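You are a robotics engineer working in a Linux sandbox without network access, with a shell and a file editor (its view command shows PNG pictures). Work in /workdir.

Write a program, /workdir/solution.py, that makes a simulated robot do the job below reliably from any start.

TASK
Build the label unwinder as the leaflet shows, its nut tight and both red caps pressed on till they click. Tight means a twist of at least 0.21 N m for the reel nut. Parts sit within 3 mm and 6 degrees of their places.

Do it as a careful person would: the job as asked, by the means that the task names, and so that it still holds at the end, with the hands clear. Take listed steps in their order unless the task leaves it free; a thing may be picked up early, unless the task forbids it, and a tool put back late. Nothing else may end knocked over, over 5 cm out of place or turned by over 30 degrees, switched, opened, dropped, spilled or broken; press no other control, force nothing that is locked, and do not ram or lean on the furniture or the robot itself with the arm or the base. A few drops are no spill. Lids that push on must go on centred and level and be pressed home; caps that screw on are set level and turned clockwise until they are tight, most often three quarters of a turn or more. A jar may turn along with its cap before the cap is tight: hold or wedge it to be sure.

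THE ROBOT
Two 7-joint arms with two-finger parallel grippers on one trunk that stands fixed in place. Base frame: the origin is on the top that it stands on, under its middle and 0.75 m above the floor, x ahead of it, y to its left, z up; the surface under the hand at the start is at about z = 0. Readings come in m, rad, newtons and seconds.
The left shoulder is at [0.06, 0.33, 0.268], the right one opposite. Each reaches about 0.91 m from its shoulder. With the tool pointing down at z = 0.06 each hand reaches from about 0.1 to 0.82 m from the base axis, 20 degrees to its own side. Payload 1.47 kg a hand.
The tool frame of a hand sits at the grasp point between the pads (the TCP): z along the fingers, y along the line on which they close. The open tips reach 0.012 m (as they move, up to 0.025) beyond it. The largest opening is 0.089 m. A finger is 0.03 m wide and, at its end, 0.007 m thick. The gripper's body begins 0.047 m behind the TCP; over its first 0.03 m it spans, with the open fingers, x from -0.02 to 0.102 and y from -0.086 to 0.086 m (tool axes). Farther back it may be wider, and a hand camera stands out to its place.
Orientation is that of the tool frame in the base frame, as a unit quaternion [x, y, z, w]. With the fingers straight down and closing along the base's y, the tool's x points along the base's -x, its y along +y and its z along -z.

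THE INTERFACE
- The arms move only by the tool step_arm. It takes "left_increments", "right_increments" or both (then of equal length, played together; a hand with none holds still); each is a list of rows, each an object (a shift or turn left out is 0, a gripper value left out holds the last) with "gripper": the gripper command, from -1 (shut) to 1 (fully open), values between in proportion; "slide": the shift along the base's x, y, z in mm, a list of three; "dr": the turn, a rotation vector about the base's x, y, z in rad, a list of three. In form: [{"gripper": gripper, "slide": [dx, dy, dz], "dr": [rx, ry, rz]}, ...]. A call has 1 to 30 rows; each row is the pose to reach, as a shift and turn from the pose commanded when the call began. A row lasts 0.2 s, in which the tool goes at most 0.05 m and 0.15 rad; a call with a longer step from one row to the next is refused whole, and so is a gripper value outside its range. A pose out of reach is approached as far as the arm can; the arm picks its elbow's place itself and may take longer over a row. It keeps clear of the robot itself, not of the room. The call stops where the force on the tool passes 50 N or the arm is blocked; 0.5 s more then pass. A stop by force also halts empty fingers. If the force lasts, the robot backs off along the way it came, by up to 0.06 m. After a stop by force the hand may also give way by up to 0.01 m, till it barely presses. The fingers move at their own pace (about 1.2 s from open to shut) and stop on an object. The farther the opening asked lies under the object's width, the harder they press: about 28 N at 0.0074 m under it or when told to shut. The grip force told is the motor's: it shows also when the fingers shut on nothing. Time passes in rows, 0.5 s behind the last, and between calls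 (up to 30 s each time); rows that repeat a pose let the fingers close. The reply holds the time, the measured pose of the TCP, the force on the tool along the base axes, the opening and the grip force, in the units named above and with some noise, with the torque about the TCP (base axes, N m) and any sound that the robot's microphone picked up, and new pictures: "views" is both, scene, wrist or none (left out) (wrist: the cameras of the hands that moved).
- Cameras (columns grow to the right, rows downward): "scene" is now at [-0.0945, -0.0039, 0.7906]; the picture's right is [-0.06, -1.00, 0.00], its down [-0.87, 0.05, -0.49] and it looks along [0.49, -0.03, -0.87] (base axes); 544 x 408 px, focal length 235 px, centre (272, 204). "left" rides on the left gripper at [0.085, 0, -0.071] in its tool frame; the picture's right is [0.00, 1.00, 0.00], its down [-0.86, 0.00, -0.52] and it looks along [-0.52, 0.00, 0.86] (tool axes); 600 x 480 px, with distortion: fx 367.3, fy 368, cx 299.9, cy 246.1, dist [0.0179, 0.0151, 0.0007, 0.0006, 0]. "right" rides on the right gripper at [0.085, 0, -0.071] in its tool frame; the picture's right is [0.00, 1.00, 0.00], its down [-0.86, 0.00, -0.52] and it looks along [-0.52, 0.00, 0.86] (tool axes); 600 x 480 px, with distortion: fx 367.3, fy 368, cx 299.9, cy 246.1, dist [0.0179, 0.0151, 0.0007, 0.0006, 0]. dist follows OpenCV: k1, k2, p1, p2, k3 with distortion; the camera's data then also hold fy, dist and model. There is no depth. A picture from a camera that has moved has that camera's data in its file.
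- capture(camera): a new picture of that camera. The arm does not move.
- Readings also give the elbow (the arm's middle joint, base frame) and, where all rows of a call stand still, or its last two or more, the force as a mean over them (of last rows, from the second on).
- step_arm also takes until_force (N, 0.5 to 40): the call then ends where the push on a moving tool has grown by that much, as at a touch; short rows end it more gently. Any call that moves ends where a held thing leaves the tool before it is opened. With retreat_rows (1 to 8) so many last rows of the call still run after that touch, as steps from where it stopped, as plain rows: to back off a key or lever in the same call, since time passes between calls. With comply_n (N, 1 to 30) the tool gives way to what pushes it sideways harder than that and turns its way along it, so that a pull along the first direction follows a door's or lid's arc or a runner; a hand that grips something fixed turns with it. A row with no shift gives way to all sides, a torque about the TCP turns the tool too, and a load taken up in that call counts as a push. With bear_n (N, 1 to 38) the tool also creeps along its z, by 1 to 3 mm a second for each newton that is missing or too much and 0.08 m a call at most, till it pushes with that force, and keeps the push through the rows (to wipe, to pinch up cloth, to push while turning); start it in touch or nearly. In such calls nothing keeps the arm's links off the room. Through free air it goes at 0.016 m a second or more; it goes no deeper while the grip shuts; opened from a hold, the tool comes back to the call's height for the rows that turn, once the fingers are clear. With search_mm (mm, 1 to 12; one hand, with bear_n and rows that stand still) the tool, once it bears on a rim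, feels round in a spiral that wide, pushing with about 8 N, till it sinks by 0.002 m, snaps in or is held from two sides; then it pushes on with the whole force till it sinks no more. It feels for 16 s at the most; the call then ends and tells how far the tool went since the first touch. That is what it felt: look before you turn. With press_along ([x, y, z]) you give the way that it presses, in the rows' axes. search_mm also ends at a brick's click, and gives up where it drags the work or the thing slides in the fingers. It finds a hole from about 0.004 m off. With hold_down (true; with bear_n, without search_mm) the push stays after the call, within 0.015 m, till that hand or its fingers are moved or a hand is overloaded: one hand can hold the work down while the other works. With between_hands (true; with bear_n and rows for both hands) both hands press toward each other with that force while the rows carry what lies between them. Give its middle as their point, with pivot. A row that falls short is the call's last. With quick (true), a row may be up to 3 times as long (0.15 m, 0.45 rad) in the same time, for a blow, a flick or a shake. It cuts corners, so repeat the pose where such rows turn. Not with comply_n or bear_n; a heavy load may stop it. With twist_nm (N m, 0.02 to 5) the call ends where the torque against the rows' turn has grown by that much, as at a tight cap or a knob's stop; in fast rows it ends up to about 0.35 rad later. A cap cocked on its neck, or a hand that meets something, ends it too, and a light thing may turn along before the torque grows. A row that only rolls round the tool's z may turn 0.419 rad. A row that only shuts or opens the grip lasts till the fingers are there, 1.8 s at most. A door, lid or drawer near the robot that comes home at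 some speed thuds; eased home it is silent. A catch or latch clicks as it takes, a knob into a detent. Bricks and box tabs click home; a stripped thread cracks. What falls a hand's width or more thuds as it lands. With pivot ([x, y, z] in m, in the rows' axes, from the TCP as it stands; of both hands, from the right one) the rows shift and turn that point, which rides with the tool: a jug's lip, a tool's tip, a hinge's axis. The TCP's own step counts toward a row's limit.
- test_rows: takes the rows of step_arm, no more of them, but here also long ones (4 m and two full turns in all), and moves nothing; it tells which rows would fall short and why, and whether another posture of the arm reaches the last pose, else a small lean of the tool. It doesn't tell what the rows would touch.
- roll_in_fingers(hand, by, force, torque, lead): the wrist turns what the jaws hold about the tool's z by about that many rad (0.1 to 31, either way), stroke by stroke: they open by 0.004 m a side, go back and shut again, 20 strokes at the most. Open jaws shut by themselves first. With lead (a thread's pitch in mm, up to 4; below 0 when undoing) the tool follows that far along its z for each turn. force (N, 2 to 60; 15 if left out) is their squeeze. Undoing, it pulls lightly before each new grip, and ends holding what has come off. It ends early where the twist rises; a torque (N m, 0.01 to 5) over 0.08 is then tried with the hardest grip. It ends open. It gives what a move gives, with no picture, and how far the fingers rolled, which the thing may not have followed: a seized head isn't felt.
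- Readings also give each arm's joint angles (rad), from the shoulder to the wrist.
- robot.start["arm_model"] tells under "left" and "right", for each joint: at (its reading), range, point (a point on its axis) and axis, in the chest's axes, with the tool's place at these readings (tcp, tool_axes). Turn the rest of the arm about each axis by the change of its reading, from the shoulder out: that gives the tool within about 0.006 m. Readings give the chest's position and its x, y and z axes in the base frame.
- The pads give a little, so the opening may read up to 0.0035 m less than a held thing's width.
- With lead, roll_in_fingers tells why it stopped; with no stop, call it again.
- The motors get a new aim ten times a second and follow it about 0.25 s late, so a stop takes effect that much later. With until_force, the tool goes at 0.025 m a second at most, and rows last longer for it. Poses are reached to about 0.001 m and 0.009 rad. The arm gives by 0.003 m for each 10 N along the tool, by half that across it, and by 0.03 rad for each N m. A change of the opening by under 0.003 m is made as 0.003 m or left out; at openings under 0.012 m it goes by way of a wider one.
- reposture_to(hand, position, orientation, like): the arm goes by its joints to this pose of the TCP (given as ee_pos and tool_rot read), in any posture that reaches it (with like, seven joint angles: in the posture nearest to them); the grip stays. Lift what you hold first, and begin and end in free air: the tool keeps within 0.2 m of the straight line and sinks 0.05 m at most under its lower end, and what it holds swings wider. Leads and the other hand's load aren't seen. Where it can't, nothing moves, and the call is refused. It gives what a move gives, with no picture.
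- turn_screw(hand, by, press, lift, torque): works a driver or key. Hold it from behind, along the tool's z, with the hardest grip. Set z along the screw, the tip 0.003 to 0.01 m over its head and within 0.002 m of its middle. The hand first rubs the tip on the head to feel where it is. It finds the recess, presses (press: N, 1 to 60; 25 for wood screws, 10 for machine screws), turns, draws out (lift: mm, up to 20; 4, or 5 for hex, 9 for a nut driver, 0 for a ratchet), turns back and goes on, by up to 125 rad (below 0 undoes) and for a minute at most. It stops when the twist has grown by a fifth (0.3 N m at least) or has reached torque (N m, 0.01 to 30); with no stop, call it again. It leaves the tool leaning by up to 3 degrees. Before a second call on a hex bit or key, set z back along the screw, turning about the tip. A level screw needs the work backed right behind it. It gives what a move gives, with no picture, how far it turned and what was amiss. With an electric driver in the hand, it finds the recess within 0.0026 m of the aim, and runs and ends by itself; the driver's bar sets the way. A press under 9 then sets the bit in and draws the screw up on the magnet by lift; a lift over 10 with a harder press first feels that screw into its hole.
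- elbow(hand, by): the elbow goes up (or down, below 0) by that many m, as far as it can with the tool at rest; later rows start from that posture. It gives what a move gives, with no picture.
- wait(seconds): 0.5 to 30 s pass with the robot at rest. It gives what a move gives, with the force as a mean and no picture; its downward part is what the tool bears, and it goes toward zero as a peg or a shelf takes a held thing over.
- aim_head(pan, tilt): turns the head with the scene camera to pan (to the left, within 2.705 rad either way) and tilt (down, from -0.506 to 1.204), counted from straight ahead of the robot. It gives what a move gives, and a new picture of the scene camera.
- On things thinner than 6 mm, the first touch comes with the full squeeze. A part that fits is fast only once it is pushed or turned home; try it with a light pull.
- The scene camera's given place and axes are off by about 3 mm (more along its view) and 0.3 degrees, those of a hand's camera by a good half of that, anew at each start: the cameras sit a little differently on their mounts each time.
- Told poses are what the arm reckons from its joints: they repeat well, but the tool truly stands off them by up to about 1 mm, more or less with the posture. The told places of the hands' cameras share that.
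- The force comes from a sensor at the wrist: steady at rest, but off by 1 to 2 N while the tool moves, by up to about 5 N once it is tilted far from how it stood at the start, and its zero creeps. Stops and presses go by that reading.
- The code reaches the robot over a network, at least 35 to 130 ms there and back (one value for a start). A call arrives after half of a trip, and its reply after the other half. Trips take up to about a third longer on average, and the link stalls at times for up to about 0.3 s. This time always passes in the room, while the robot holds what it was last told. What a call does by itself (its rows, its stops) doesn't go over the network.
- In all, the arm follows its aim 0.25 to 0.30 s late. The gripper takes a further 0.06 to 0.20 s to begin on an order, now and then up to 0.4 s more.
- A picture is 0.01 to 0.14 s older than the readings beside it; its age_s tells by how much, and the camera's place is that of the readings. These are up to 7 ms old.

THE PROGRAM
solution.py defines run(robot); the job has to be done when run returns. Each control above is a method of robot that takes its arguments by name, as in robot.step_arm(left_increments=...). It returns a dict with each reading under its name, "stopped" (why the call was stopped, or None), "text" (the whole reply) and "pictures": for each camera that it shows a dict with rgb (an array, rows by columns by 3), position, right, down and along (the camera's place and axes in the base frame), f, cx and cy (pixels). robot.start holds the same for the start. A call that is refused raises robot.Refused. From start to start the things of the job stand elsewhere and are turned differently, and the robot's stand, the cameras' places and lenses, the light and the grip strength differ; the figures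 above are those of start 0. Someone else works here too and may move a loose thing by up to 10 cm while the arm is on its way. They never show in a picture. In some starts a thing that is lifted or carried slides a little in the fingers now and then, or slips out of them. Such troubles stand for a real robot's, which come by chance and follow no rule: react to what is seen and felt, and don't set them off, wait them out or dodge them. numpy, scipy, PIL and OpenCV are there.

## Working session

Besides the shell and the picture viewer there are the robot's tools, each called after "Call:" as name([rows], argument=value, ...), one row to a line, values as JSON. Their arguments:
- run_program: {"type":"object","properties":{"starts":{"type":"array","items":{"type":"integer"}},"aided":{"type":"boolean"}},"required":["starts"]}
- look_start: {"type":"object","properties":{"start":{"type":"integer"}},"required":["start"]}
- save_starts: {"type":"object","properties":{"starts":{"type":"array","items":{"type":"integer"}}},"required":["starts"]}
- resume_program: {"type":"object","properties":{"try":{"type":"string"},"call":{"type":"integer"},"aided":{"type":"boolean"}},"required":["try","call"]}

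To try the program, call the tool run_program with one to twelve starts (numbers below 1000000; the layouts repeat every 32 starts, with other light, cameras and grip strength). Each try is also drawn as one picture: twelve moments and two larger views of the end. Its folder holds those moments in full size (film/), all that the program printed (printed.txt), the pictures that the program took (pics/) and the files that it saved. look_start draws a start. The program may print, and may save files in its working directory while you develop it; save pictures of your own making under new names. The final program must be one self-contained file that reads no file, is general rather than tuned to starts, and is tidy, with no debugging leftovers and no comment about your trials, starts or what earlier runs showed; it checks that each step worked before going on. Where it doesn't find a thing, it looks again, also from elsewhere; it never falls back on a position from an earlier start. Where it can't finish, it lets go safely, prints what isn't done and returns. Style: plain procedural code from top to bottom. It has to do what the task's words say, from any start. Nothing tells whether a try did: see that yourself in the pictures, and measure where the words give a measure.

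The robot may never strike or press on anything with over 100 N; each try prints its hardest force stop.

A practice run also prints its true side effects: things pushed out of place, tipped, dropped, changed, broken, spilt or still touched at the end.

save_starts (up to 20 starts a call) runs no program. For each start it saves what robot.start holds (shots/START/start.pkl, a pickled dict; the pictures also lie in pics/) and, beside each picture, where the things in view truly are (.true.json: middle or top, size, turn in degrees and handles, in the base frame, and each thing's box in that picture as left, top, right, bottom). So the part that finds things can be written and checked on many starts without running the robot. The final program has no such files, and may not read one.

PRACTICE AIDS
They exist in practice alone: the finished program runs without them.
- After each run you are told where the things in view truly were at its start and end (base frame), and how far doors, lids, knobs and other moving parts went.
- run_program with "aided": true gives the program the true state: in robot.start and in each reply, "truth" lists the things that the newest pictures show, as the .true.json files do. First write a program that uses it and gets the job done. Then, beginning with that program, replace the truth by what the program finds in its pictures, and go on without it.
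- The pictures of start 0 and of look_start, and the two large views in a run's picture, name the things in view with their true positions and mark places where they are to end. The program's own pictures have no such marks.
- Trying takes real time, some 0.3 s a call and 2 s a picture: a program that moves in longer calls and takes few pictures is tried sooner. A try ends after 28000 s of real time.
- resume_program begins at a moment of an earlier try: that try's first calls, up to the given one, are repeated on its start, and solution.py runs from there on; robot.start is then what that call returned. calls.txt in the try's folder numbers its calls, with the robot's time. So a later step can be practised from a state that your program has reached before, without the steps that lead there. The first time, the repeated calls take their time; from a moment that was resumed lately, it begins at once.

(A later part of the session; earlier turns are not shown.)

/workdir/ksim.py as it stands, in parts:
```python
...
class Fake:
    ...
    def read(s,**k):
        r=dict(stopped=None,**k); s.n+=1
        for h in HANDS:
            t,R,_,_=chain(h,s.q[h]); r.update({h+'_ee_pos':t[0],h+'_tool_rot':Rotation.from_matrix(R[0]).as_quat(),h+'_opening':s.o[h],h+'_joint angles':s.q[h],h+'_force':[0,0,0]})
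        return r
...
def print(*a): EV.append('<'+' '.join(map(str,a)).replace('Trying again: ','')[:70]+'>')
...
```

```bash
cd /workdir && sed -n 1420,1830p solution.py
```

```text
    balls = np.vstack([hand_balls(load["width"]), hand_balls(load["width"] + RELEASE)])
    squared = wrap(2 * np.arctan2(load["frame"][0], -load["frame"][2])) / 2
    for lean in np.append(np.radians(np.arange(-50, 70, 5)), np.clip(squared, -1.2, 1.45)):
        frame = hand_frame(0.0, lean)
        cost = landing_cost(kind, frame[2] @ load["frame"])
        if cost < np.inf:
            height = depth_below(kind, frame @ load["frame"]) - frame[2] @ load["place"]
            drop = max(0, 0.0015 - np.min(height + balls[:, :3] @ frame[2] - balls[:, 3]))
            if drop < 0.025 * STEADY[kind]:
                found.append(dict(lean=lean, height=height + drop, drop=drop, cost=cost + 400 * drop + 0.6 * lean ** 2))
    return sorted(found, key=cost_of)


def resting_places(hand, load, seat, skip=()):
    """Where this hand can set its load down, best so that a hand that serves the seat can take it from above."""
    spots, room = free_spots(load["kind"], skip)
    served = np.zeros(len(spots), bool)
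    for taker in HANDS:
        if any(fittings(taker, straight, seat) for straight in holds(load["kind"], True)[:1]):
            for yaw in (0.0, np.pi):
                frames = np.tile(hand_frame(yaw), (len(spots), 1, 1))
                served |= np.all([postures(taker, spots + height * UP, frames, hand_balls(0.05)[-6:],
                                           obstacles(taker, skip))[1] > 0.015 for height in (0.03, 0.13)], 0)
    costs = 8 * np.maximum(0, 0.09 - room) + length(spots - [0.35, 0, 0]) + 4 * ~served
    order = np.argsort(costs)[:80]
    balls, found = hand_balls(load["width"] + RELEASE), []
    for stance in cheapest_of_each(stances(load), lambda way: round(way["lean"] / 0.25)):
        if not found or stance["cost"] + costs.min() + 0.5 < found[0]["cost"]:
            frames = np.repeat([hand_frame(yaw, stance["lean"]) for yaw in np.arange(12) * np.pi / 6], len(order), 0)
            places = np.tile(spots[order], (12, 1)) - (frames @ load["place"]) * [1, 1, 0] + stance["height"] * UP
            gaps = balls_gap(places, frames, balls, covers(skip, known("base")[0]["place"], 1))
            gaps[balls_gap(places, frames, balls, floors(skip)) < 0.001] = 0
            totals = stance["cost"] + np.tile(costs[order], 12) + ramp(gaps, 0.03, 0)
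            options = [dict(stance, place=places[i], frame=frames[i], cost=totals[i])
                       for i in np.flatnonzero(gaps > 0.008)]
            found += reachable(hand, options, skip, [(0 * UP, 0.05 * UP), (0 * UP, 0), (-HOVER * UP, 0)])
            found.sort(key=cost_of)
    return found


def plan_grip(item, seat):
    """The best way to take a part: straight, by a hand that can fit it, or else so as to set it down afresh."""
    kind = item["kind"]
    for grip in reachable_grips(item, grips(item, holds(kind, True))):
        if grip["cost"] < 3.2 and fittings(grip["hand"], grip["load"], seat):
            return dict(grip, direct=True)
    options, best = [], None
    for loads in [holds(kind, True), holds(kind, False)] + other_holds(kind):
        loads = [dict(load, cost=load["cost"] + way["cost"]) for load in loads for way in stances(load)[:1]]
        swings = kind == "roller" and abs(item["frame"][2, 2]) < 0.1 and not any(load["across"] for load in loads)
        for skew in (0, -0.35, 0.35, -0.6, 0.6) if swings else (0,):
            options += grips(item, loads, skew)
    for grip in reachable_grips(item, options)[:12]:
        if best is None or grip["cost"] + 4.5 < best["cost"]:
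            for rest in resting_places(grip["hand"], grip["load"], seat, [item])[:1]:
                cost = 3 + grip["cost"] + rest["cost"] - stances(grip["load"])[0]["cost"]
                best = dict(grip, direct=False, cost=cost) if best is None or cost < best["cost"] else best
    return best


# ---------------------------------------------------------------- taking and setting down

def holding(hand):
    load, opening = state["load"][hand], opening_of(hand)
    return load is not None and max(0.0012, load["width"] - 0.0045) < opening < load["width"] + 0.0025


def check_hold(hand):
    if not holding(hand):
        raise Trouble(f"the {state['load'][hand]['kind']} has left the fingers")


def in_world(hand):
    """The held part in the base frame."""
    load, (tcp, frame) = state["load"][hand], pose_of(hand)
    return thing(load["kind"], tcp + frame @ load["place"], frame @ load["frame"], sure=False)


def measure_load(hand, picture):
    """Sees how the part really sits between the fingers; a plate that shows only its edge is left to the touch."""
    check_hold(hand)
    load, (tcp, frame) = state["load"][hand], picture["tool"]
    if load["kind"] == "plate" and not load["across"]:
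        return
    half, tip = load["width"] / 2, tip_reach(opening_of(hand))
    fingers = [box([-0.015, low, tip - 0.06], [0.015, low + 0.01, tip]) for low in (half, -half - 0.01)]
    own = dict(picture, position=(picture["position"] - tcp) @ frame, axes=frame.T @ picture["axes"],
               clear=without_border(picture["rgb"]))
    leeway = [0.004, 0.001, 0.001, 0.005, 0.1 if load["across"] else 0.04, 0.005]
    seen = settle(load, [own], leeway, [0.004, 0.0005, 0.003, 0, 0.1, 0], fingers)
    if seen["support"] < 0.55:
        leeway = [0.01, 0.001, 0.01, 0.005, 0.2, 0.005]
        slid = settle(load, [own], leeway, [0.01, 0.0005, 0.01, 0, 0.3, 0], fingers, count=60)
        seen = slid if slid["support"] > seen["support"] + 0.1 else seen
    load.update(seen)


def let_go(hand):
    """Opens the fingers a little; the part is noted where it was left."""
    item = in_world(hand)
    set_opening(hand, state["load"][hand]["width"] + RELEASE)
    state["load"][hand] = None
    state["things"].append(item)
    return item


def last_look(hand, item):
    """Where a part stands, as seen from right above it just before it is taken."""
    picture = snap(hand)
    solids = covers([item], item["place"], 0.2) + within(floors([item]), item["place"], 0.1)
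    seen = settle(item, [picture], [0.005, 0.005, 0.0003, 0.01, 0.01, 0.05], [0.004, 0.004, 0, 0, 0, 0.05], solids)
    if seen["support"] < (0.4 if item["kind"] == "plate" else 0.5) or length(seen["place"] - item["place"]) > 0.006:
        item["sure"] = False
        raise Trouble(f"the {item['kind']} is not where it was")
    if right_way_round(seen, [picture], solids, 4) is not seen:
        item["sure"] = False
        raise Trouble(f"the {item['kind']} is the other way round")
    return seen["place"]


def pick_up(item, grip):
    """Takes a part as planned and lifts it clear."""
    hand, frame = use(grip["hand"]), grip["frame"]
    travel(hand, grip["joints"])
    set_opening(hand, grip["opening"])
    place = grip["place"] + (last_look(hand, item) - item["place"]) * [1, 1, 0] - grip["load"]["dig"] * UP
    for back in (0.02, 0):
        reply = glide(hand, place - back * frame[:, 2], frame, until_force=3, rest=1)
        if reply["stopped"]:
            break
    if length(pose_of(hand)[0] - place) < 0.0025:
        play(hand, [dict(gripper=-1)])
        tcp, facing = pose_of(hand)
        state["load"][hand] = dict(grip["load"], place=grip["load"]["place"] + (place - tcp) @ facing * [1, 0, 1],
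                                   tries=2 if grip["direct"] else 0)
    if not holding(hand):
        state["load"][hand], item["sure"] = None, False
        state["failed grips"].append((grip["place"], frame))
        set_opening(hand, grip["opening"])
        glide(hand, place - HOVER * frame[:, 2], frame)
        raise Trouble(f"the fingers did not get round the {item['kind']}")
    state["things"] = others([item])
    base = known("base")[0]
    post = point_of(base, entry_of((item["place"] - base["place"]) @ base["frame"])) - item["place"]
    rise = post[2] + depth_below(item["kind"], item["frame"]) + 0.01 if length(post[:2]) < 0.005 else 0
    shift(hand, max(rise, 0.025) * grip["out"], step=0.008)
    check_hold(hand)
    shift(hand, (HOVER - 0.025) * grip["out"], rest=1)
    measure_load(hand, snap(hand))


def set_down(hand, seat):
    """Leaves the held part on a free spot, on its foot if that can be done."""
    options = resting_places(hand, state["load"][hand], seat)
    rest = next((option for option in options[:20] if route(hand, option["joints"])), None)
    if rest is None:
        raise Trouble(f"there is no place to set the {state['load'][hand]['kind']} down")
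    travel(hand, rest["joints"])
    glide(hand, rest["place"] + 0.012 * UP, rest["frame"], until_force=3)
    if holding(hand):
        glide(hand, rest["place"] - 0.001 * UP, rest["frame"], until_force=2, step=0.002)
    let_go(hand)
    shift(hand, -HOVER * rest["frame"][:, 2], step=0.012)


def loose(kind):
    return [item for item in known(kind) if "seat" not in item]


def take(kind, seat):
    """Gets a part of this kind into a hand or, if one of them is missing, looks for that first.

    A part that has fallen close to the seat goes first; one that has fallen right onto it may stay there."""
    if not any(fittings(hand, load, seat) for load in holds(kind, True) for hand in HANDS):
        find_base(use(state["active"]))
        raise Trouble(f"no hand reaches the place of the {kind}")
    home = point_of(known("base")[0], seat)
    for item in loose(kind):
        if not item["sure"] and not inspect(item):
            state["last seen"][kind] = item["place"]
        elif length(item["place"] - home) < 0.003 and item["frame"][2, 2] > 0.99 and kind not in FASTENINGS:
            return item.update(seat=seat)
    if len(known(kind)) < [name for name, _ in STEPS].count(kind):
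        return search(kind, state["last seen"][kind])
    plans = [(item, grip) for item in loose(kind) for grip in [plan_grip(item, seat)] if grip]
    if not plans:
        for item in loose(kind):
            item["sure"] = False
        raise Trouble(f"there is no way to take the {kind}")
    item, grip = min(plans, key=lambda plan: (min(length((plan[0]["place"] - home)[:2]), 0.1), plan[1]["cost"]))
    pick_up(item, grip)


# ---------------------------------------------------------------- fitting

def line_up(hand, seat):
    """Finds, by one picture of both, the pose in which the held part just meets its spindle, pin or slot."""
    load = state["load"][hand]
    plan = next((plan for plan in fittings(hand, load, seat) if route(hand, plan["joints"])), None)
    if plan is None:
        load["tries"] = 0
        raise Trouble(f"the {hand} hand cannot bring the {load['kind']} to its place")
    travel(hand, plan["joints"])
    picture = snap(hand)
    measure_load(hand, picture)
    base = sight_base(picture)
    if base["support"] < 0.45:
        find_base(hand)
        raise Trouble("the base is not where it was")
    frame = upright(load, plan["yaw"] + wrap(bearing(base["frame"][:, 0]) - bearing(known("base")[0]["frame"][:, 0])))
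    move_base(base["place"], base["frame"])
    return point_of(base, entry_of(seat)) + depth_below(load["kind"], np.eye(3)) * UP - frame @ load["place"], frame


def lower(hand, aim, frame):
    """Lowers the tool slowly to the aim or till it meets something. Gives the height that is left."""
    left = pose_of(hand)[0][2] - aim[2]
    for short in np.append(np.arange(left - 0.027, 0.002, -0.027), 0):
        if left > 0 and glide(hand, aim + short * UP, frame, until_force=3.5, step=0.001)["stopped"]:
            break
    return pose_of(hand)[0][2] - aim[2]


def slide_on(hand, seat):
    """Lowers the held part onto its spindle or pin or into the slot, feeling for the way wherever it catches.

    The plate may have slid down in the fingers unseen; once it is well inside the slot, it drops home."""
    entry, frame = line_up(hand, seat)
    load = state["load"][hand]
    end = entry[2] - entry_of(seat)[2] - depth_below(load["kind"], np.eye(3)) + release_height(load, seat) - 0.001
    near_enough = 0.012 if load["kind"] == "plate" else 0.0035
    glide(hand, entry + 0.015 * UP, frame, until_force=6)
    glide(hand, entry + 0.003 * UP, frame, until_force=6, step=0.003)
    aim, before, searches = np.append(entry[:2], end), np.inf, 0
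    while holding(hand):
        left = lower(hand, aim, frame)
        if left < near_enough or not holding(hand):
            return
        if searches == 3:
            shift(hand, (entry[2] + 0.015 - pose_of(hand)[0][2]) * UP, step=0.004)
            raise Trouble(f"the {load['kind']} did not go on")
        if left < before - 0.001:
            play(hand, [{}] * 4, bear_n=5, comply_n=1, press_along=[0, 0, -1])
        else:
            at_entry = pose_of(hand)[0][2] > entry[2] - 0.005
            play(hand, [{}] * 3, bear_n=6, search_mm=4 if at_entry else 2, press_along=[0, 0, -1])
            searches += 1
        aim, before = np.append(pose_of(hand)[0][:2], end), left


def tighten(hand, nut):
    """Screws the nut down until the twist is well above what tight asks for. Tells whether it got so far."""
    frame = hand_frame(bearing(pose_of(hand)[1][:, 0]))
    place = nut["place"] - frame @ holds("nut", True)[0]["place"]
    set_opening(hand, GRIPS["nut"][0] + RELEASE)
    glide(hand, place * [1, 1, 0] + pose_of(hand)[0] * UP, frame, until_force=3, step=0.01)
    glide(hand, place, frame, until_force=3, step=0.004)
    for turns in (3, 3, 2, 1):
        reply = command("roll_in_fingers", hand=hand, by=2 * np.pi * turns, force=20, torque=0.32, lead=1.25)
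        if reply["stopped"]:
            break
    return "torque asked" in str(reply["stopped"])


def press_cap(hand, cap):
    """Presses the cap home with the shut fingertips, harder and harder. Tells whether it has clicked."""
    frame = hand_frame(bearing(pose_of(hand)[1][:, 0]))
    place = cap["place"] + (0.012 + tip_reach(0)) * UP
    shift(hand, (place[2] + 0.001 - pose_of(hand)[0][2]) * UP, step=0.01, until_force=6)
    play(hand, [dict(gripper=-1)])
    glide(hand, place, frame)
    shift(hand, -0.01 * UP, until_force=3, step=0.001)
    for force in (15, 26, 38, 38):
        if not state["clicked"]:
            play(hand, [{}] * 8, bear_n=force)
    shift(hand, 0.015 * UP, step=0.005)
    return state["clicked"]


FASTENINGS = dict(nut=tighten, cap=press_cap)


def sight_on_post(item, seat, pictures):
    """Notes where on its post the pictures show a part; gives its height over the seat, or None if it isn't there."""
    base = known("base")[0]
    item.update(place=point_of(base, seat), frame=base["frame"], sure=False)
    sightings = [sight_base(picture) for picture in pictures]
    base = max(sightings, key=lambda sighting: sighting["support"])
    if base["support"] < 0.45:
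        return None
    move_base(base["place"], base["frame"])
    solids = covers([item], item["place"], 0.2)
    room = entry_of(seat)[2] + depth_below(item["kind"], np.eye(3)) - seat[2]
    tries = [settle(dict(item, place=point_of(base, seat + height * UP), frame=base["frame"]), pictures,
                    [0.001, 0.001, 0.004, 0.03, 0.03, 0.03], [0.001, 0.001, 0.004, 0, 0, 0], solids, count=6)
             for height in np.arange(0, room, 0.006)]
    seen = max(tries, key=lambda sighting: sighting["support"])
    miss = (seen["place"] - base["place"]) @ base["frame"] - seat
    if seen["support"] < 0.45 or length(miss[:2]) > 0.003:
        return None
    item.update(place=point_of(known("base")[0], seat + miss * UP), frame=known("base")[0]["frame"], sure=True)
    return miss[2]


def seated(hand, item, seat):
    """Draws the hand back and sees whether the part is down on its seat, from more sides if there is doubt."""
    shift(hand, (0.165 - pose_of(hand)[0][2]) * UP, step=0.02, rest=1)
    over = joints_of(hand)
    height = sight_on_post(item, seat, [snap(hand)])
    if height is None or abs(height) > 0.0018:
        pictures = views(hand, point_of(known("base")[0], seat), CLOSE_VIEW, 2, [item], telling_side(item))
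        height = sight_on_post(item, seat, pictures)
        travel(hand, over)
    if height is None:
        raise Trouble(f"the {item['kind']} is not on its post")
    return height < (0.005 if item["kind"] == "plate" else 0.0025)


def fit_part(hand, seat):
    """Puts the held part in its place and makes it fast. One that slips out on the way down is looked for there."""
    kind, state["clicked"] = state["load"][hand]["kind"], False
    slide_on(hand, seat + dict(nut=0.007, cap=0.002).get(kind, 0) * UP)
    slipped = not holding(hand)
    item = let_go(hand)
    fasten = FASTENINGS.get(kind)
    if fasten and slipped:
        seated(hand, item, seat)
    for _ in range(3 if fasten else 1):
        fast = fasten is None or fasten(hand, item)
        if seated(hand, item, seat) and fast:
            item["seat"] = seat
            return
    if fasten:
        raise Failure(f"the {kind} is on its post but does not get fast")
    raise Trouble(f"the {kind} is stuck above its seat")


# ---------------------------------------------------------------- the job

STEPS = ([(kind, np.append(SPINDLE[:2], height)) for kind, height in
          (("bush", 0.022), ("disc", 0.0385), ("roll", 0.052), ("disc", 0.0835), ("nut", 0.102))]
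         + [(kind, np.append(pin[:2], height)) for kind, height in (("roller", 0.0435), ("cap", 0.080)) for pin in PINS]
         + [("plate", np.append(SLOT[:2], 0.046))])


def carrier():
    """The hand that holds a part, if any. A part that has slipped out of a hand is noted as astray."""
    for hand in HANDS:
        if holding(hand):
            return hand
        if state["load"][hand]:
            state["last seen"][state["load"][hand]["kind"]] = in_world(hand)["place"]
            state["load"][hand] = None
    return None


def do_step(kind, seat):
    """Takes a part and fits it. One that is held badly is set down first and gripped anew."""
    mishaps = 0
    for _ in range(30):
        hand = carrier()
        try:
            if hand is None:
                take(kind, seat)
            elif state["load"][hand]["tries"] > 0:
                state["load"][hand]["tries"] -= 1
                fit_part(hand, seat)
            else:
                set_down(hand, seat)
        except Trouble as trouble:
            print(f"Trying again: {trouble}.")
            mishaps += 1
        if any(item["seat"] is seat for item in fitted()):
            return
        if mishaps == 9:
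            break
    raise Failure(f"the {kind} could not be fitted")


def clear_hands(seat):
    """Sets down what a hand still holds and folds the arms away."""
    try:
        if carrier():
            set_down(carrier(), seat)
        for hand in HANDS:
            park(hand)
    except Trouble as trouble:
        print(f"The hands stay where they are: {trouble}.")


def run(robot):
    state.update({"robot": robot, "reading": robot.start, "arm_model": robot.start["arm_model"],
                  "chest": np.array(robot.start["chest position"]), "things": [], "load": dict.fromkeys(HANDS),
                  "mount": {}, "table colour": {}, "active": "right", "failed grips": [], "last seen": {},
                  "shunned": {hand: [] for hand in HANDS}, "way back": {hand: [] for hand in HANDS},
                  "room to the right": 0.46, "clicked": False})
    waiting = list(STEPS)
    try:
        survey()
        while waiting:
            do_step(*waiting[0])
            waiting.pop(0)
        print("The unwinder is built.")
    except (Trouble, Failure) as cause:
        print(f"Stopped: {cause}. Not fitted: {', '.join(kind for kind, _ in waiting)}.")
    clear_hands((waiting or STEPS)[0][1])
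```

```bash
cd /workdir && python3 - <<'E'
import ast,re
s=open('solution.py').read()
t=ast.parse(s)
names=[]
for n in t.body:
    if isinstance(n,(ast.FunctionDef,ast.ClassDef)): names.append(n.name)
    elif isinstance(n,ast.Assign):
        for x in n.targets:
            if isinstance(x,ast.Name): names.append(x.id)
print([n for n in names if len(re.findall(r'\b'+n+r'\b',s))<2])
for f in ast.walk(t):
    if isinstance(f,ast.FunctionDef):
        st={x.id for x in ast.walk(f) if isinstance(x,ast.Name) and isinstance(x.ctx,ast.Store)}|{a.arg for a in f.args.args}
        ld={x.id for x in ast.walk(f) if isinstance(x,ast.Name) and isinstance(x.ctx,ast.Load)}
        u=st-ld-{'_'}
        if u: print(f.name,u)
E
md5sum solution.py; cp solution.py final_v1.py
```

```text
['run']
sweep {'score'}
eb9eada494c2582a323d6b6ec7bde39d  solution.py
```

Call:
run_program(starts=[384,387,390,394,397,400,403,406,409,412,415,418])

```text
start 384: the program ran to its end; ended at 702 s after 294 calls; force stops 0; side effects: none; picture: runs/034_start384/film.png
truly, at the start (base frame, m): unwinder base middle [0.323, -0.102, 0.054], turned -4.0 degrees; reel disc middle [0.38, 0.26, 0.019], turned -77.0 degrees; reel disc middle [0.407, 0.143, 0.019], turned -77.0 degrees; pickup label roll middle [0.284, 0.238, 0.029], turned -77.0 degrees; brass bush middle [0.295, 0.31, 0.011], turned 78.0 degrees; guide roller middle [0.437, -0.217, 0.036], turned 65.0 degrees; guide roller middle [0.494, -0.427, 0.009], turned 177.0 degrees; peel plate middle [0.464, -0.363, 0.038], turned -83.0 degrees; reel nut middle [0.405, -0.27, 0.016], turned 76.0 degrees; pin cap middle [0.478, -0.219, 0.016], turned 37.0 degrees; pin cap middle [0.401, -0.228, 0.016], turned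 -174.0 degrees; guide board middle [0.417, -0.308, 0.012], turned -83.0 degrees; reel board middle [0.355, 0.192, 0.004], turned -77.0 degrees; unwinder leaflet middle [0.618, -0.028, 0.133], turned -81.0 degrees
truly, at the end (base frame, m): unwinder base middle [0.323, -0.102, 0.054], turned -4.0 degrees; reel disc middle [0.274, -0.099, 0.083], turned -73.0 degrees; reel disc middle [0.274, -0.099, 0.038], turned -73.0 degrees; pickup label roll middle [0.274, -0.099, 0.052], turned -172.0 degrees; brass bush middle [0.274, -0.099, 0.022], turned 83.0 degrees; guide roller middle [0.382, -0.128, 0.044], turned 139.0 degrees; guide roller middle [0.36, -0.072, 0.044], turned 32.0 degrees; peel plate middle [0.425, -0.079, 0.046], turned 176.0 degrees; reel nut middle [0.273, -0.099, 0.102], turned 80.0 degrees; pin cap middle [0.36, -0.072, 0.08], turned 75.0 degrees; pin cap middle [0.382, -0.128, 0.08], turned -180.0 degrees
The unwinder is built.

start 387: the program ran to its end; ended at 692 s after 282 calls; force stops 0; side effects: none; picture: runs/034_start387/film.png
truly, at the start (base frame, m): unwinder base middle [0.316, -0.15, 0.054], turned 89.0 degrees; reel disc middle [0.15, 0.144, 0.019], turned -50.0 degrees; reel disc middle [0.228, 0.052, 0.019], turned -50.0 degrees; pickup label roll middle [0.075, 0.08, 0.029], turned -50.0 degrees; brass bush middle [0.121, -0.04, 0.012], turned 178.0 degrees; guide roller middle [0.528, -0.326, 0.036], turned -123.0 degrees; guide roller middle [0.502, -0.208, 0.028], turned 42.0 degrees; peel plate middle [0.556, -0.344, 0.038], turned -50.0 degrees; reel nut middle [0.475, -0.336, 0.016], turned -129.0 degrees; pin cap middle [0.433, -0.293, 0.016], turned -51.0 degrees; pin cap middle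 [0.571, -0.383, 0.008], turned 97.0 degrees; unwinder leaflet middle [0.492, 0.023, 0.133], turned -47.0 degrees; reel board middle [0.158, 0.072, 0.004], turned -50.0 degrees; guide board middle [0.487, -0.324, 0.012], turned -50.0 degrees
truly, at the end (base frame, m): unwinder base middle [0.316, -0.15, 0.054], turned 89.0 degrees; reel disc middle [0.316, -0.2, 0.083], turned -55.0 degrees; reel disc middle [0.316, -0.2, 0.038], turned -118.0 degrees; guide roller middle [0.285, -0.115, 0.044], turned 112.0 degrees; guide roller middle [0.339, -0.091, 0.044], turned 165.0 degrees; peel plate middle [0.288, -0.05, 0.046], turned -91.0 degrees; reel nut middle [0.316, -0.2, 0.102], turned -151.0 degrees; pin cap middle [0.339, -0.09, 0.08], turned -69.0 degrees; pin cap middle [0.285, -0.115, 0.081], turned -16.0 degrees; right window handle middle [0.532, 0.24, 0.527], turned to 0.0 degrees (shut 0.0, open 90.0)
truly, parts that move: right window handle turns from 0 (shut) to 90 (open) degrees: 0 at the start, 0 to 0 on the way, 0 at the end
The unwinder is built.

start 390: the program ran to its end; ended at 677 s after 285 calls; force stops 0; side effects: none; picture: runs/034_start390/film.png
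truly, at the start (base frame, m): unwinder base middle [0.37, -0.126, 0.054], turned 129.0 degrees; reel disc middle [0.191, 0.138, 0.019], turned -60.0 degrees; reel disc middle [0.251, 0.034, 0.019], turned -60.0 degrees; pickup label roll middle [0.106, 0.089, 0.029], turned -60.0 degrees; brass bush middle [0.121, 0.014, 0.014], turned 141.0 degrees; guide roller middle [0.442, -0.391, 0.036], turned 42.0 degrees; guide roller middle [0.525, -0.295, 0.036], turned -125.0 degrees; peel plate middle [0.546, -0.387, 0.038], turned -56.0 degrees; reel nut middle [0.428, -0.313, 0.016], turned -42.0 degrees; pin cap middle [0.396, -0.359, 0.016], turned 141.0 degrees; pin cap middle [0.47, -0.246, 0.008], turned 28.0 degrees; unwinder leaflet middle [0.531, -0.023, 0.133], turned -56.0 degrees; right window handle middle [0.587, 0.196, 0.527], turned to 0.0 degrees (shut 0.0, open 90.0); guide board middle [0.479, -0.359, 0.012], turned -56.0 degrees
truly, at the end (base frame, m): unwinder base middle [0.37, -0.126, 0.054], turned 129.0 degrees; reel disc middle [0.402, -0.165, 0.083], turned -146.0 degrees; reel disc middle [0.401, -0.165, 0.038], turned -126.0 degrees; guide roller middle [0.323, -0.119, 0.044], turned 132.0 degrees; guide roller middle [0.35, -0.066, 0.044], turned -153.0 degrees; peel plate middle [0.285, -0.067, 0.046], turned -51.0 degrees; reel nut middle [0.402, -0.165, 0.102], turned -61.0 degrees; pin cap middle [0.349, -0.066, 0.08], turned -150.0 degrees; pin cap middle [0.323, -0.119, 0.08], turned 35.0 degrees; right window handle middle [0.587, 0.196, 0.527], turned to 0.0 degrees (shut 0.0, open 90.0)
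truly, parts that move: right window handle turns from 0 (shut) to 90 (open) degrees: 0 at the start, 0 to 0 on the way, 0 at the end
The unwinder is built.

start 394: the program ran to its end; ended at 609 s after 235 calls; force stops 0; side effects: none; picture: runs/034_start394/film.png
truly, at the start (base frame, m): unwinder base middle [0.409, -0.114, 0.054], turned -32.0 degrees; reel disc middle [0.167, 0.145, 0.019], turned 53.0 degrees; reel disc middle [0.272, 0.052, 0.019], turned -42.0 degrees; pickup label roll middle [0.117, 0.059, 0.029], turned -42.0 degrees; brass bush middle [0.163, -0.021, 0.014], turned -2.0 degrees; guide roller middle [0.593, -0.4, 0.036], turned 84.0 degrees; guide roller middle [0.528, -0.338, 0.036], turned 158.0 degrees; peel plate middle [0.637, -0.315, 0.038], turned -45.0 degrees; reel nut middle [0.557, -0.294, 0.016], turned -154.0 degrees; pin cap middle [0.68, -0.328, 0.008], turned -160.0 degrees; pin cap middle [0.55, -0.244, 0.016], turned 127.0 degrees; unwinder leaflet middle [0.551, 0.042, 0.133], turned -44.0 degrees; guide board middle [0.566, -0.301, 0.012], turned -45.0 degrees; right window handle middle [0.562, 0.265, 0.527], turned to 0.0 degrees (shut 0.0, open 90.0); reel board middle [0.2, 0.062, 0.004], turned -42.0 degrees
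truly, at the end (base frame, m): unwinder base middle [0.408, -0.114, 0.054], turned -32.0 degrees; reel disc middle [0.366, -0.087, 0.083], turned 43.0 degrees; reel disc middle [0.366, -0.087, 0.038], turned -49.0 degrees; guide roller middle [0.455, -0.105, 0.044], turned 146.0 degrees; guide roller middle [0.447, -0.164, 0.044], turned -163.0 degrees; peel plate middle [0.508, -0.143, 0.046], turned 148.0 degrees; reel nut middle [0.366, -0.087, 0.102], turned -169.0 degrees; pin cap middle [0.455, -0.106, 0.08], turned -106.0 degrees; pin cap middle [0.447, -0.165, 0.08], turned 118.0 degrees; right window handle middle [0.562, 0.265, 0.527], turned to 0.0 degrees (shut 0.0, open 90.0)
truly, parts that move: right window handle turns from 0 (shut) to 90 (open) degrees: 0 at the start, 0 to 0 on the way, 0 at the end
The unwinder is built.

start 397: the program ran to its end; ended at 748 s after 304 calls; force stops 0; side effects: none; picture: runs/034_start397/film.png
truly, at the start (base frame, m): unwinder base middle [0.315, -0.064, 0.054], turned 165.0 degrees; reel disc middle [0.398, 0.309, 0.019], turned 158.0 degrees; reel disc middle [0.386, 0.171, 0.019], turned -93.0 degrees; pickup label roll middle [0.294, 0.296, 0.029], turned -93.0 degrees; brass bush middle [0.296, 0.203, 0.014], turned -84.0 degrees; guide roller middle [0.376, -0.304, 0.036], turned -114.0 degrees; guide roller middle [0.459, -0.262, 0.009], turned 90.0 degrees; peel plate middle [0.391, -0.357, 0.038], turned -90.0 degrees; reel nut middle [0.343, -0.186, 0.013], turned -175.0 degrees; pin cap middle [0.342, -0.248, 0.016], turned -39.0 degrees; guide board middle [0.35, -0.298, 0.012], turned -90.0 degrees; reel board middle [0.349, 0.233, 0.004], turned -93.0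 degrees; unwinder leaflet middle [0.579, -0.036, 0.133], turned -89.0 degrees; right window handle middle [0.746, 0.107, 0.527], turned to 0.0 degrees (shut 0.0, open 90.0)
truly, at the end (base frame, m): unwinder base middle [0.315, -0.063, 0.054], turned 165.0 degrees; reel disc middle [0.363, -0.075, 0.083], turned 131.0 degrees; reel disc middle [0.363, -0.075, 0.038], turned -106.0 degrees; guide roller middle [0.263, -0.027, 0.044], turned -157.0 degrees; guide roller middle [0.273, -0.086, 0.044], turned 118.0 degrees; peel plate middle [0.211, -0.066, 0.046], turned -15.0 degrees; reel nut middle [0.363, -0.076, 0.102], turned 136.0 degrees; pin cap middle [0.262, -0.027, 0.08], turned -100.0 degrees; pin cap middle [0.273, -0.085, 0.08], turned 88.0 degrees
truly, parts that move: right window handle turns from 0 (shut) to 90 (open) degrees: 0 at the start, 0 to 0 on the way, 0 at the end
The unwinder is built.

start 400: the program ran to its end; ended at 664 s after 274 calls; force stops 0; side effects: none; picture: runs/034_start400/film.png
truly, at the start (base frame, m): unwinder base middle [0.372, -0.108, 0.054], turned -61.0 degrees; reel disc middle [0.132, 0.198, 0.019], turned 43.0 degrees; reel disc middle [0.251, 0.079, 0.019], turned -48.0 degrees; pickup label roll middle [0.098, 0.103, 0.029], turned -48.0 degrees; brass bush middle [0.162, 0.044, 0.014], turned -141.0 degrees; guide roller middle [0.496, -0.273, 0.036], turned 14.0 degrees; guide roller middle [0.554, -0.169, 0.028], turned 55.0 degrees; peel plate middle [0.606, -0.313, 0.038], turned -51.0 degrees; reel nut middle [0.55, -0.287, 0.016], turned -75.0 degrees; pin cap middle [0.421, -0.28, 0.008], turned -51.0 degrees; pin cap middle [0.601, -0.219, 0.008], turned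 97.0 degrees; unwinder leaflet middle [0.516, 0.075, 0.133], turned -47.0 degrees; guide board middle [0.537, -0.291, 0.012], turned -51.0 degrees; reel board middle [0.181, 0.097, 0.004], turned -48.0 degrees
truly, at the end (base frame, m): unwinder base middle [0.372, -0.108, 0.054], turned -60.0 degrees; reel disc middle [0.347, -0.065, 0.083], turned 129.0 degrees; reel disc middle [0.347, -0.065, 0.038], turned -91.0 degrees; guide roller middle [0.382, -0.171, 0.044], turned 51.0 degrees; guide roller middle [0.417, -0.123, 0.044], turned 97.0 degrees; peel plate middle [0.447, -0.181, 0.046], turned -61.0 degrees; reel nut middle [0.347, -0.065, 0.102], turned -92.0 degrees; pin cap middle [0.417, -0.123, 0.08], turned -67.0 degrees; pin cap middle [0.382, -0.171, 0.08], turned 89.0 degrees; right window handle middle [0.556, 0.286, 0.527], turned to 0.0 degrees (shut 0.0, open 90.0)
truly, parts that move: right window handle turns from 0 (shut) to 90 (open) degrees: 0 at the start, 0 to 0 on the way, 0 at the end
Trying again: the fingers did not get round the disc.
The unwinder is built.

start 403: the program ran to its end; ended at 618 s after 260 calls; force stops 0; side effects: none; picture: runs/034_start403/film.png
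truly, at the start (base frame, m): unwinder base middle [0.383, -0.161, 0.054], turned -118.0 degrees; reel disc middle [0.175, 0.119, 0.019], turned -151.0 degrees; reel disc middle [0.288, 0.039, 0.019], turned -32.0 degrees; pickup label roll middle [0.134, 0.02, 0.029], turned -32.0 degrees; brass bush middle [0.185, -0.052, 0.014], turned 39.0 degrees; guide roller middle [0.663, -0.172, 0.036], turned 83.0 degrees; guide roller middle [0.636, -0.244, 0.036], turned -59.0 degrees; peel plate middle [0.728, -0.249, 0.038], turned -32.0 degrees; reel nut middle [0.551, -0.207, 0.013], turned 63.0 degrees; pin cap middle [0.764, -0.352, 0.008], turned -88.0 degrees; pin cap middle [0.652, -0.318, 0.016], turned -74.0 degrees; unwinder leaflet middle [0.533, 0.101, 0.133], turned -35.0 degrees; guide board middle [0.656, -0.25, 0.012], turned -32.0 degrees; reel board middle [0.215, 0.037, 0.004], turned -32.0 degrees
truly, at the end (base frame, m): unwinder base middle [0.382, -0.161, 0.054], turned -118.0 degrees; reel disc middle [0.406, -0.116, 0.083], turned 175.0 degrees; reel disc middle [0.406, -0.117, 0.038], turned -46.0 degrees; guide roller middle [0.394, -0.207, 0.044], turned 156.0 degrees; guide roller middle [0.335, -0.203, 0.044], turned -6.0 degrees; peel plate middle [0.361, -0.263, 0.046], turned 62.0 degrees; reel nut middle [0.406, -0.117, 0.102], turned 43.0 degrees; pin cap middle [0.394, -0.207, 0.08], turned 63.0 degrees; pin cap middle [0.335, -0.203, 0.08], turned -38.0 degrees; right window handle middle [0.532, 0.302, 0.527], turned to 0.0 degrees (shut 0.0, open 90.0)
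truly, parts that move: right window handle turns from 0 (shut) to 90 (open) degrees: 0 at the start, 0 to 0 on the way, 0 at the end
The unwinder is built.

start 406: the program ran to its end; ended at 626 s after 254 calls; force stops 0; side effects: none; picture: runs/034_start406/film.png
truly, at the start (base frame, m): unwinder base middle [0.39, -0.053, 0.054], turned -82.0 degrees; reel disc middle [0.384, 0.265, 0.019], turned -81.0 degrees; reel disc middle [0.402, 0.146, 0.019], turned -81.0 degrees; pickup label roll middle [0.287, 0.25, 0.029], turned -81.0 degrees; brass bush middle [0.215, 0.115, 0.006], turned -151.0 degrees; guide roller middle [0.482, -0.217, 0.036], turned 25.0 degrees; guide roller middle [0.37, -0.192, 0.018], turned -33.0 degrees; peel plate middle [0.475, -0.354, 0.038], turned -82.0 degrees; reel nut middle [0.398, -0.381, 0.016], turned 163.0 degrees; pin cap middle [0.431, -0.247, 0.016], turned -143.0 degrees; pin cap middle [0.511, -0.296, 0.008], turned -20.0 degrees; unwinder leaflet middle [0.621, -0.029, 0.133], turned -78.0 degrees; reel board middle [0.354, 0.199, 0.004], turned -81.0 degrees; guide board middle [0.427, -0.3, 0.012], turned -82.0 degrees; right window handle middle [0.763, 0.154, 0.527], turned to 0.0 degrees (shut 0.0, open 90.0)
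truly, at the end (base frame, m): unwinder base middle [0.39, -0.053, 0.054], turned -82.0 degrees; reel disc middle [0.384, -0.003, 0.083], turned -143.0 degrees; reel disc middle [0.384, -0.003, 0.038], turned -108.0 degrees; pickup label roll middle [0.384, -0.003, 0.052], turned -88.0 degrees; guide roller middle [0.427, -0.083, 0.044], turned 67.0 degrees; guide roller middle [0.378, -0.115, 0.044], turned -124.0 degrees; peel plate middle [0.433, -0.147, 0.046], turned 98.0 degrees; reel nut middle [0.383, -0.003, 0.102], turned 176.0 degrees; pin cap middle [0.377, -0.116, 0.08], turned -135.0 degrees; pin cap middle [0.427, -0.083, 0.08], turned 26.0 degrees
truly, parts that move: right window handle turns from 0 (shut) to 90 (open) degrees: 0 at the start, 0 to 0 on the way, 0 at the end
The unwinder is built.

start 409: the program ran to its end; ended at 769 s after 325 calls; force stops 0; side effects: none; picture: runs/034_start409/film.png
truly, at the start (base frame, m): unwinder base middle [0.332, -0.166, 0.054], turned -54.0 degrees; reel disc middle [0.192, 0.131, 0.019], turned -56.0 degrees; reel disc middle [0.259, 0.031, 0.019], turned -56.0 degrees; pickup label roll middle [0.111, 0.076, 0.029], turned -56.0 degrees; brass bush middle [0.136, -0.034, 0.013], turned -115.0 degrees; guide roller middle [0.596, -0.453, 0.009], turned -150.0 degrees; guide roller middle [0.357, -0.357, 0.036], turned 41.0 degrees; peel plate middle [0.527, -0.415, 0.038], turned -58.0 degrees; reel nut middle [0.479, -0.402, 0.016], turned -165.0 degrees; pin cap middle [0.404, -0.304, 0.008], turned -153.0 degrees; pin cap middle [0.479, -0.472, 0.016], turned -169.0 degrees; unwinder leaflet middle [0.525, -0.053, 0.133], turned -58.0 degrees; guide board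 middle [0.461, -0.385, 0.012], turned -58.0 degrees; reel board middle [0.193, 0.059, 0.004], turned -56.0 degrees
truly, at the end (base frame, m): unwinder base middle [0.332, -0.166, 0.054], turned -54.0 degrees; reel disc middle [0.302, -0.125, 0.083], turned -126.0 degrees; reel disc middle [0.302, -0.125, 0.038], turned -98.0 degrees; guide roller middle [0.378, -0.175, 0.044], turned -94.0 degrees; guide roller middle [0.349, -0.227, 0.044], turned -18.0 degrees; peel plate middle [0.414, -0.23, 0.046], turned 126.0 degrees; reel nut middle [0.302, -0.125, 0.102], turned -100.0 degrees; pin cap middle [0.349, -0.227, 0.08], turned -73.0 degrees; pin cap middle [0.378, -0.175, 0.08], turned -90.0 degrees; right window handle middle [0.588, 0.166, 0.527], turned to 0.0 degrees (shut 0.0, open 90.0)
truly, parts that move: right window handle turns from 0 (shut) to 90 (open) degrees: 0 at the start, 0 to 0 on the way, 0 at the end
Trying again: the roller has left the fingers.
The unwinder is built.

start 412: the program ran to its end; ended at 788 s after 318 calls; force stops 0; side effects: none; picture: runs/034_start412/film.png
truly, at the start (base frame, m): unwinder base middle [0.418, -0.181, 0.054], turned -160.0 degrees; reel disc middle [0.195, 0.083, 0.019], turned -32.0 degrees; reel disc middle [0.297, 0.02, 0.019], turned -32.0 degrees; pickup label roll middle [0.143, 0.0, 0.029], turned -32.0 degrees; brass bush middle [0.201, -0.145, 0.006], turned -86.0 degrees; guide roller middle [0.533, -0.245, 0.009], turned 98.0 degrees; guide roller middle [0.71, -0.202, 0.036], turned 117.0 degrees; peel plate middle [0.739, -0.244, 0.038], turned -30.0 degrees; reel nut middle [0.714, -0.342, 0.016], turned 107.0 degrees; pin cap middle [0.768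, -0.27, 0.008], turned -111.0 degrees; pin cap middle [0.545, -0.288, 0.008], turned 145.0 degrees; unwinder leaflet middle [0.54, 0.091, 0.133], turned -28.0 degrees; right window handle middle [0.519, 0.297, 0.527], turned to 0.0 degrees (shut 0.0, open 90.0); reel board middle [0.225, 0.017, 0.004], turned -32.0 degrees
truly, at the end (base frame, m): unwinder base middle [0.416, -0.182, 0.054], turned -160.0 degrees; reel disc middle [0.463, -0.164, 0.083], turned -44.0 degrees; reel disc middle [0.462, -0.164, 0.038], turned -55.0 degrees; pickup label roll middle [0.462, -0.164, 0.052], turned -57.0 degrees; guide roller middle [0.394, -0.223, 0.044], turned -123.0 degrees; guide roller middle [0.352, -0.182, 0.044], turned 81.0 degrees; peel plate middle [0.332, -0.243, 0.046], turned -160.0 degrees; reel nut middle [0.463, -0.164, 0.102], turned 100.0 degrees; pin cap middle [0.352, -0.182, 0.08], turned -91.0 degrees; pin cap middle [0.394, -0.224, 0.08], turned -71.0 degrees; right window handle middle [0.519, 0.297, 0.527], turned to 0.0 degrees (shut 0.0, open 90.0)
truly, parts that move: right window handle turns from 0 (shut) to 90 (open) degrees: 0 at the start, 0 to 0 on the way, 0 at the end
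The unwinder is built.

start 415: the program ran to its end; ended at 747 s after 322 calls; force stops 0; side effects: none; picture: runs/034_start415/film.png
truly, at the start (base frame, m): unwinder base middle [0.313, -0.159, 0.054], turned -44.0 degrees; reel disc middle [0.128, 0.194, 0.017], turned 41.0 degrees; reel disc middle [0.215, 0.012, 0.019], turned 132.0 degrees; pickup label roll middle [0.089, 0.075, 0.029], turned -53.0 degrees; brass bush middle [0.132, -0.034, 0.014], turned -150.0 degrees; guide roller middle [0.47, -0.307, 0.036], turned 105.0 degrees; guide roller middle [0.378, -0.419, 0.009], turned -56.0 degrees; peel plate middle [0.545, -0.376, 0.038], turned -53.0 degrees; reel nut middle [0.358, -0.333, 0.012], turned 133.0 degrees; pin cap middle [0.495, -0.362, 0.016], turned 3.0 degrees; pin cap middle [0.497, -0.264, 0.016], turned 60.0 degrees; guide board middle [0.477, -0.352, 0.012], turned -53.0 degrees; unwinder leaflet middle [0.483, 0.008, 0.133], turned -53.0 degrees; right window handle middle [0.554, 0.209, 0.527], turned to 0.0 degrees (shut 0.0, open 90.0); reel board middle [0.171, 0.062, 0.004], turned -53.0 degrees
truly, at the end (base frame, m): unwinder base middle [0.313, -0.159, 0.054], turned -44.0 degrees; reel disc middle [0.277, -0.124, 0.083], turned 23.0 degrees; reel disc middle [0.277, -0.125, 0.038], turned 62.0 degrees; guide roller middle [0.34, -0.216, 0.044], turned -81.0 degrees; guide roller middle [0.36, -0.16, 0.044], turned 148.0 degrees; peel plate middle [0.405, -0.207, 0.046], turned 136.0 degrees; reel nut middle [0.277, -0.124, 0.102], turned 13.0 degrees; pin cap middle [0.36, -0.16, 0.08], turned -8.0 degrees; pin cap middle [0.341, -0.216, 0.08], turned 67.0 degrees; right window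 handle middle [0.554, 0.209, 0.527], turned to 0.0 degrees (shut 0.0, open 90.0)
truly, parts that move: right window handle turns from 0 (shut) to 90 (open) degrees: 0 at the start, 0 to 0 on the way, 0 at the end
The unwinder is built.

start 418: the program ran to its end; ended at 709 s after 284 calls; force stops 0; side effects: none; picture: runs/034_start418/film.png
truly, at the start (base frame, m): unwinder base middle [0.264, -0.073, 0.054], turned -149.0 degrees; reel disc middle [0.143, 0.202, 0.019], turned -42.0 degrees; reel disc middle [0.231, 0.121, 0.019], turned -42.0 degrees; pickup label roll middle [0.076, 0.13, 0.029], turned -42.0 degrees; brass bush middle [0.129, 0.084, 0.014], turned 100.0 degrees; guide roller middle [0.468, -0.136, 0.009], turned -142.0 degrees; guide roller middle [0.384, -0.299, 0.009], turned -59.0 degrees; peel plate middle [0.563, -0.29, 0.038], turned -53.0 degrees; reel nut middle [0.511, -0.224, 0.016], turned -8.0 degrees; pin cap middle [0.473, -0.331, 0.016], turned 52.0 degrees; pin cap middle [0.511, -0.279, 0.016], turned 165.0 degrees; unwinder leaflet middle [0.536, 0.054, 0.133], turned -55.0 degrees; right window handle middle [0.575, 0.294, 0.527], turned to 0.0 degrees (shut 0.0, open 90.0); reel board middle [0.16, 0.132, 0.004], turned -42.0 degrees
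truly, at the end (base frame, m): unwinder base middle [0.264, -0.073, 0.054], turned -149.0 degrees; reel disc middle [0.307, -0.047, 0.083], turned -92.0 degrees; reel disc middle [0.306, -0.047, 0.038], turned -54.0 degrees; guide roller middle [0.201, -0.085, 0.044], turned 31.0 degrees; guide roller middle [0.251, -0.118, 0.044], turned 130.0 degrees; peel plate middle [0.194, -0.15, 0.046], turned -149.0 degrees; reel nut middle [0.306, -0.047, 0.102], turned -23.0 degrees; pin cap middle [0.201, -0.085, 0.08], turned 119.0 degrees; pin cap middle [0.251, -0.119, 0.08], turned 180.0 degrees; right window handle middle [0.575, 0.294, 0.527], turned to 0.0 degrees (shut 0.0, open 90.0)
truly, parts that move: right window handle turns from 0 (shut) to 90 (open) degrees: 0 at the start, 0 to 0 on the way, 0 at the end
The unwinder is built.
```

```bash
cd /workdir && ls runs/034_start387; grep -n "roll_in\|bear_n" runs/034_start387/calls.txt | cut -c1-330; tail -3 runs/034_start387/calls.txt | cut -c1-300
```

```text
calls.txt
film
film.png
pics
printed.txt
solution.py
160:160 369.0 s roll_in_fingers
161:161 431.5 s roll_in_fingers
162:162 466.9 s roll_in_fingers
280 687.4 s step_arm
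281 687.5 s capture
282 692.3 s reposture_to
```

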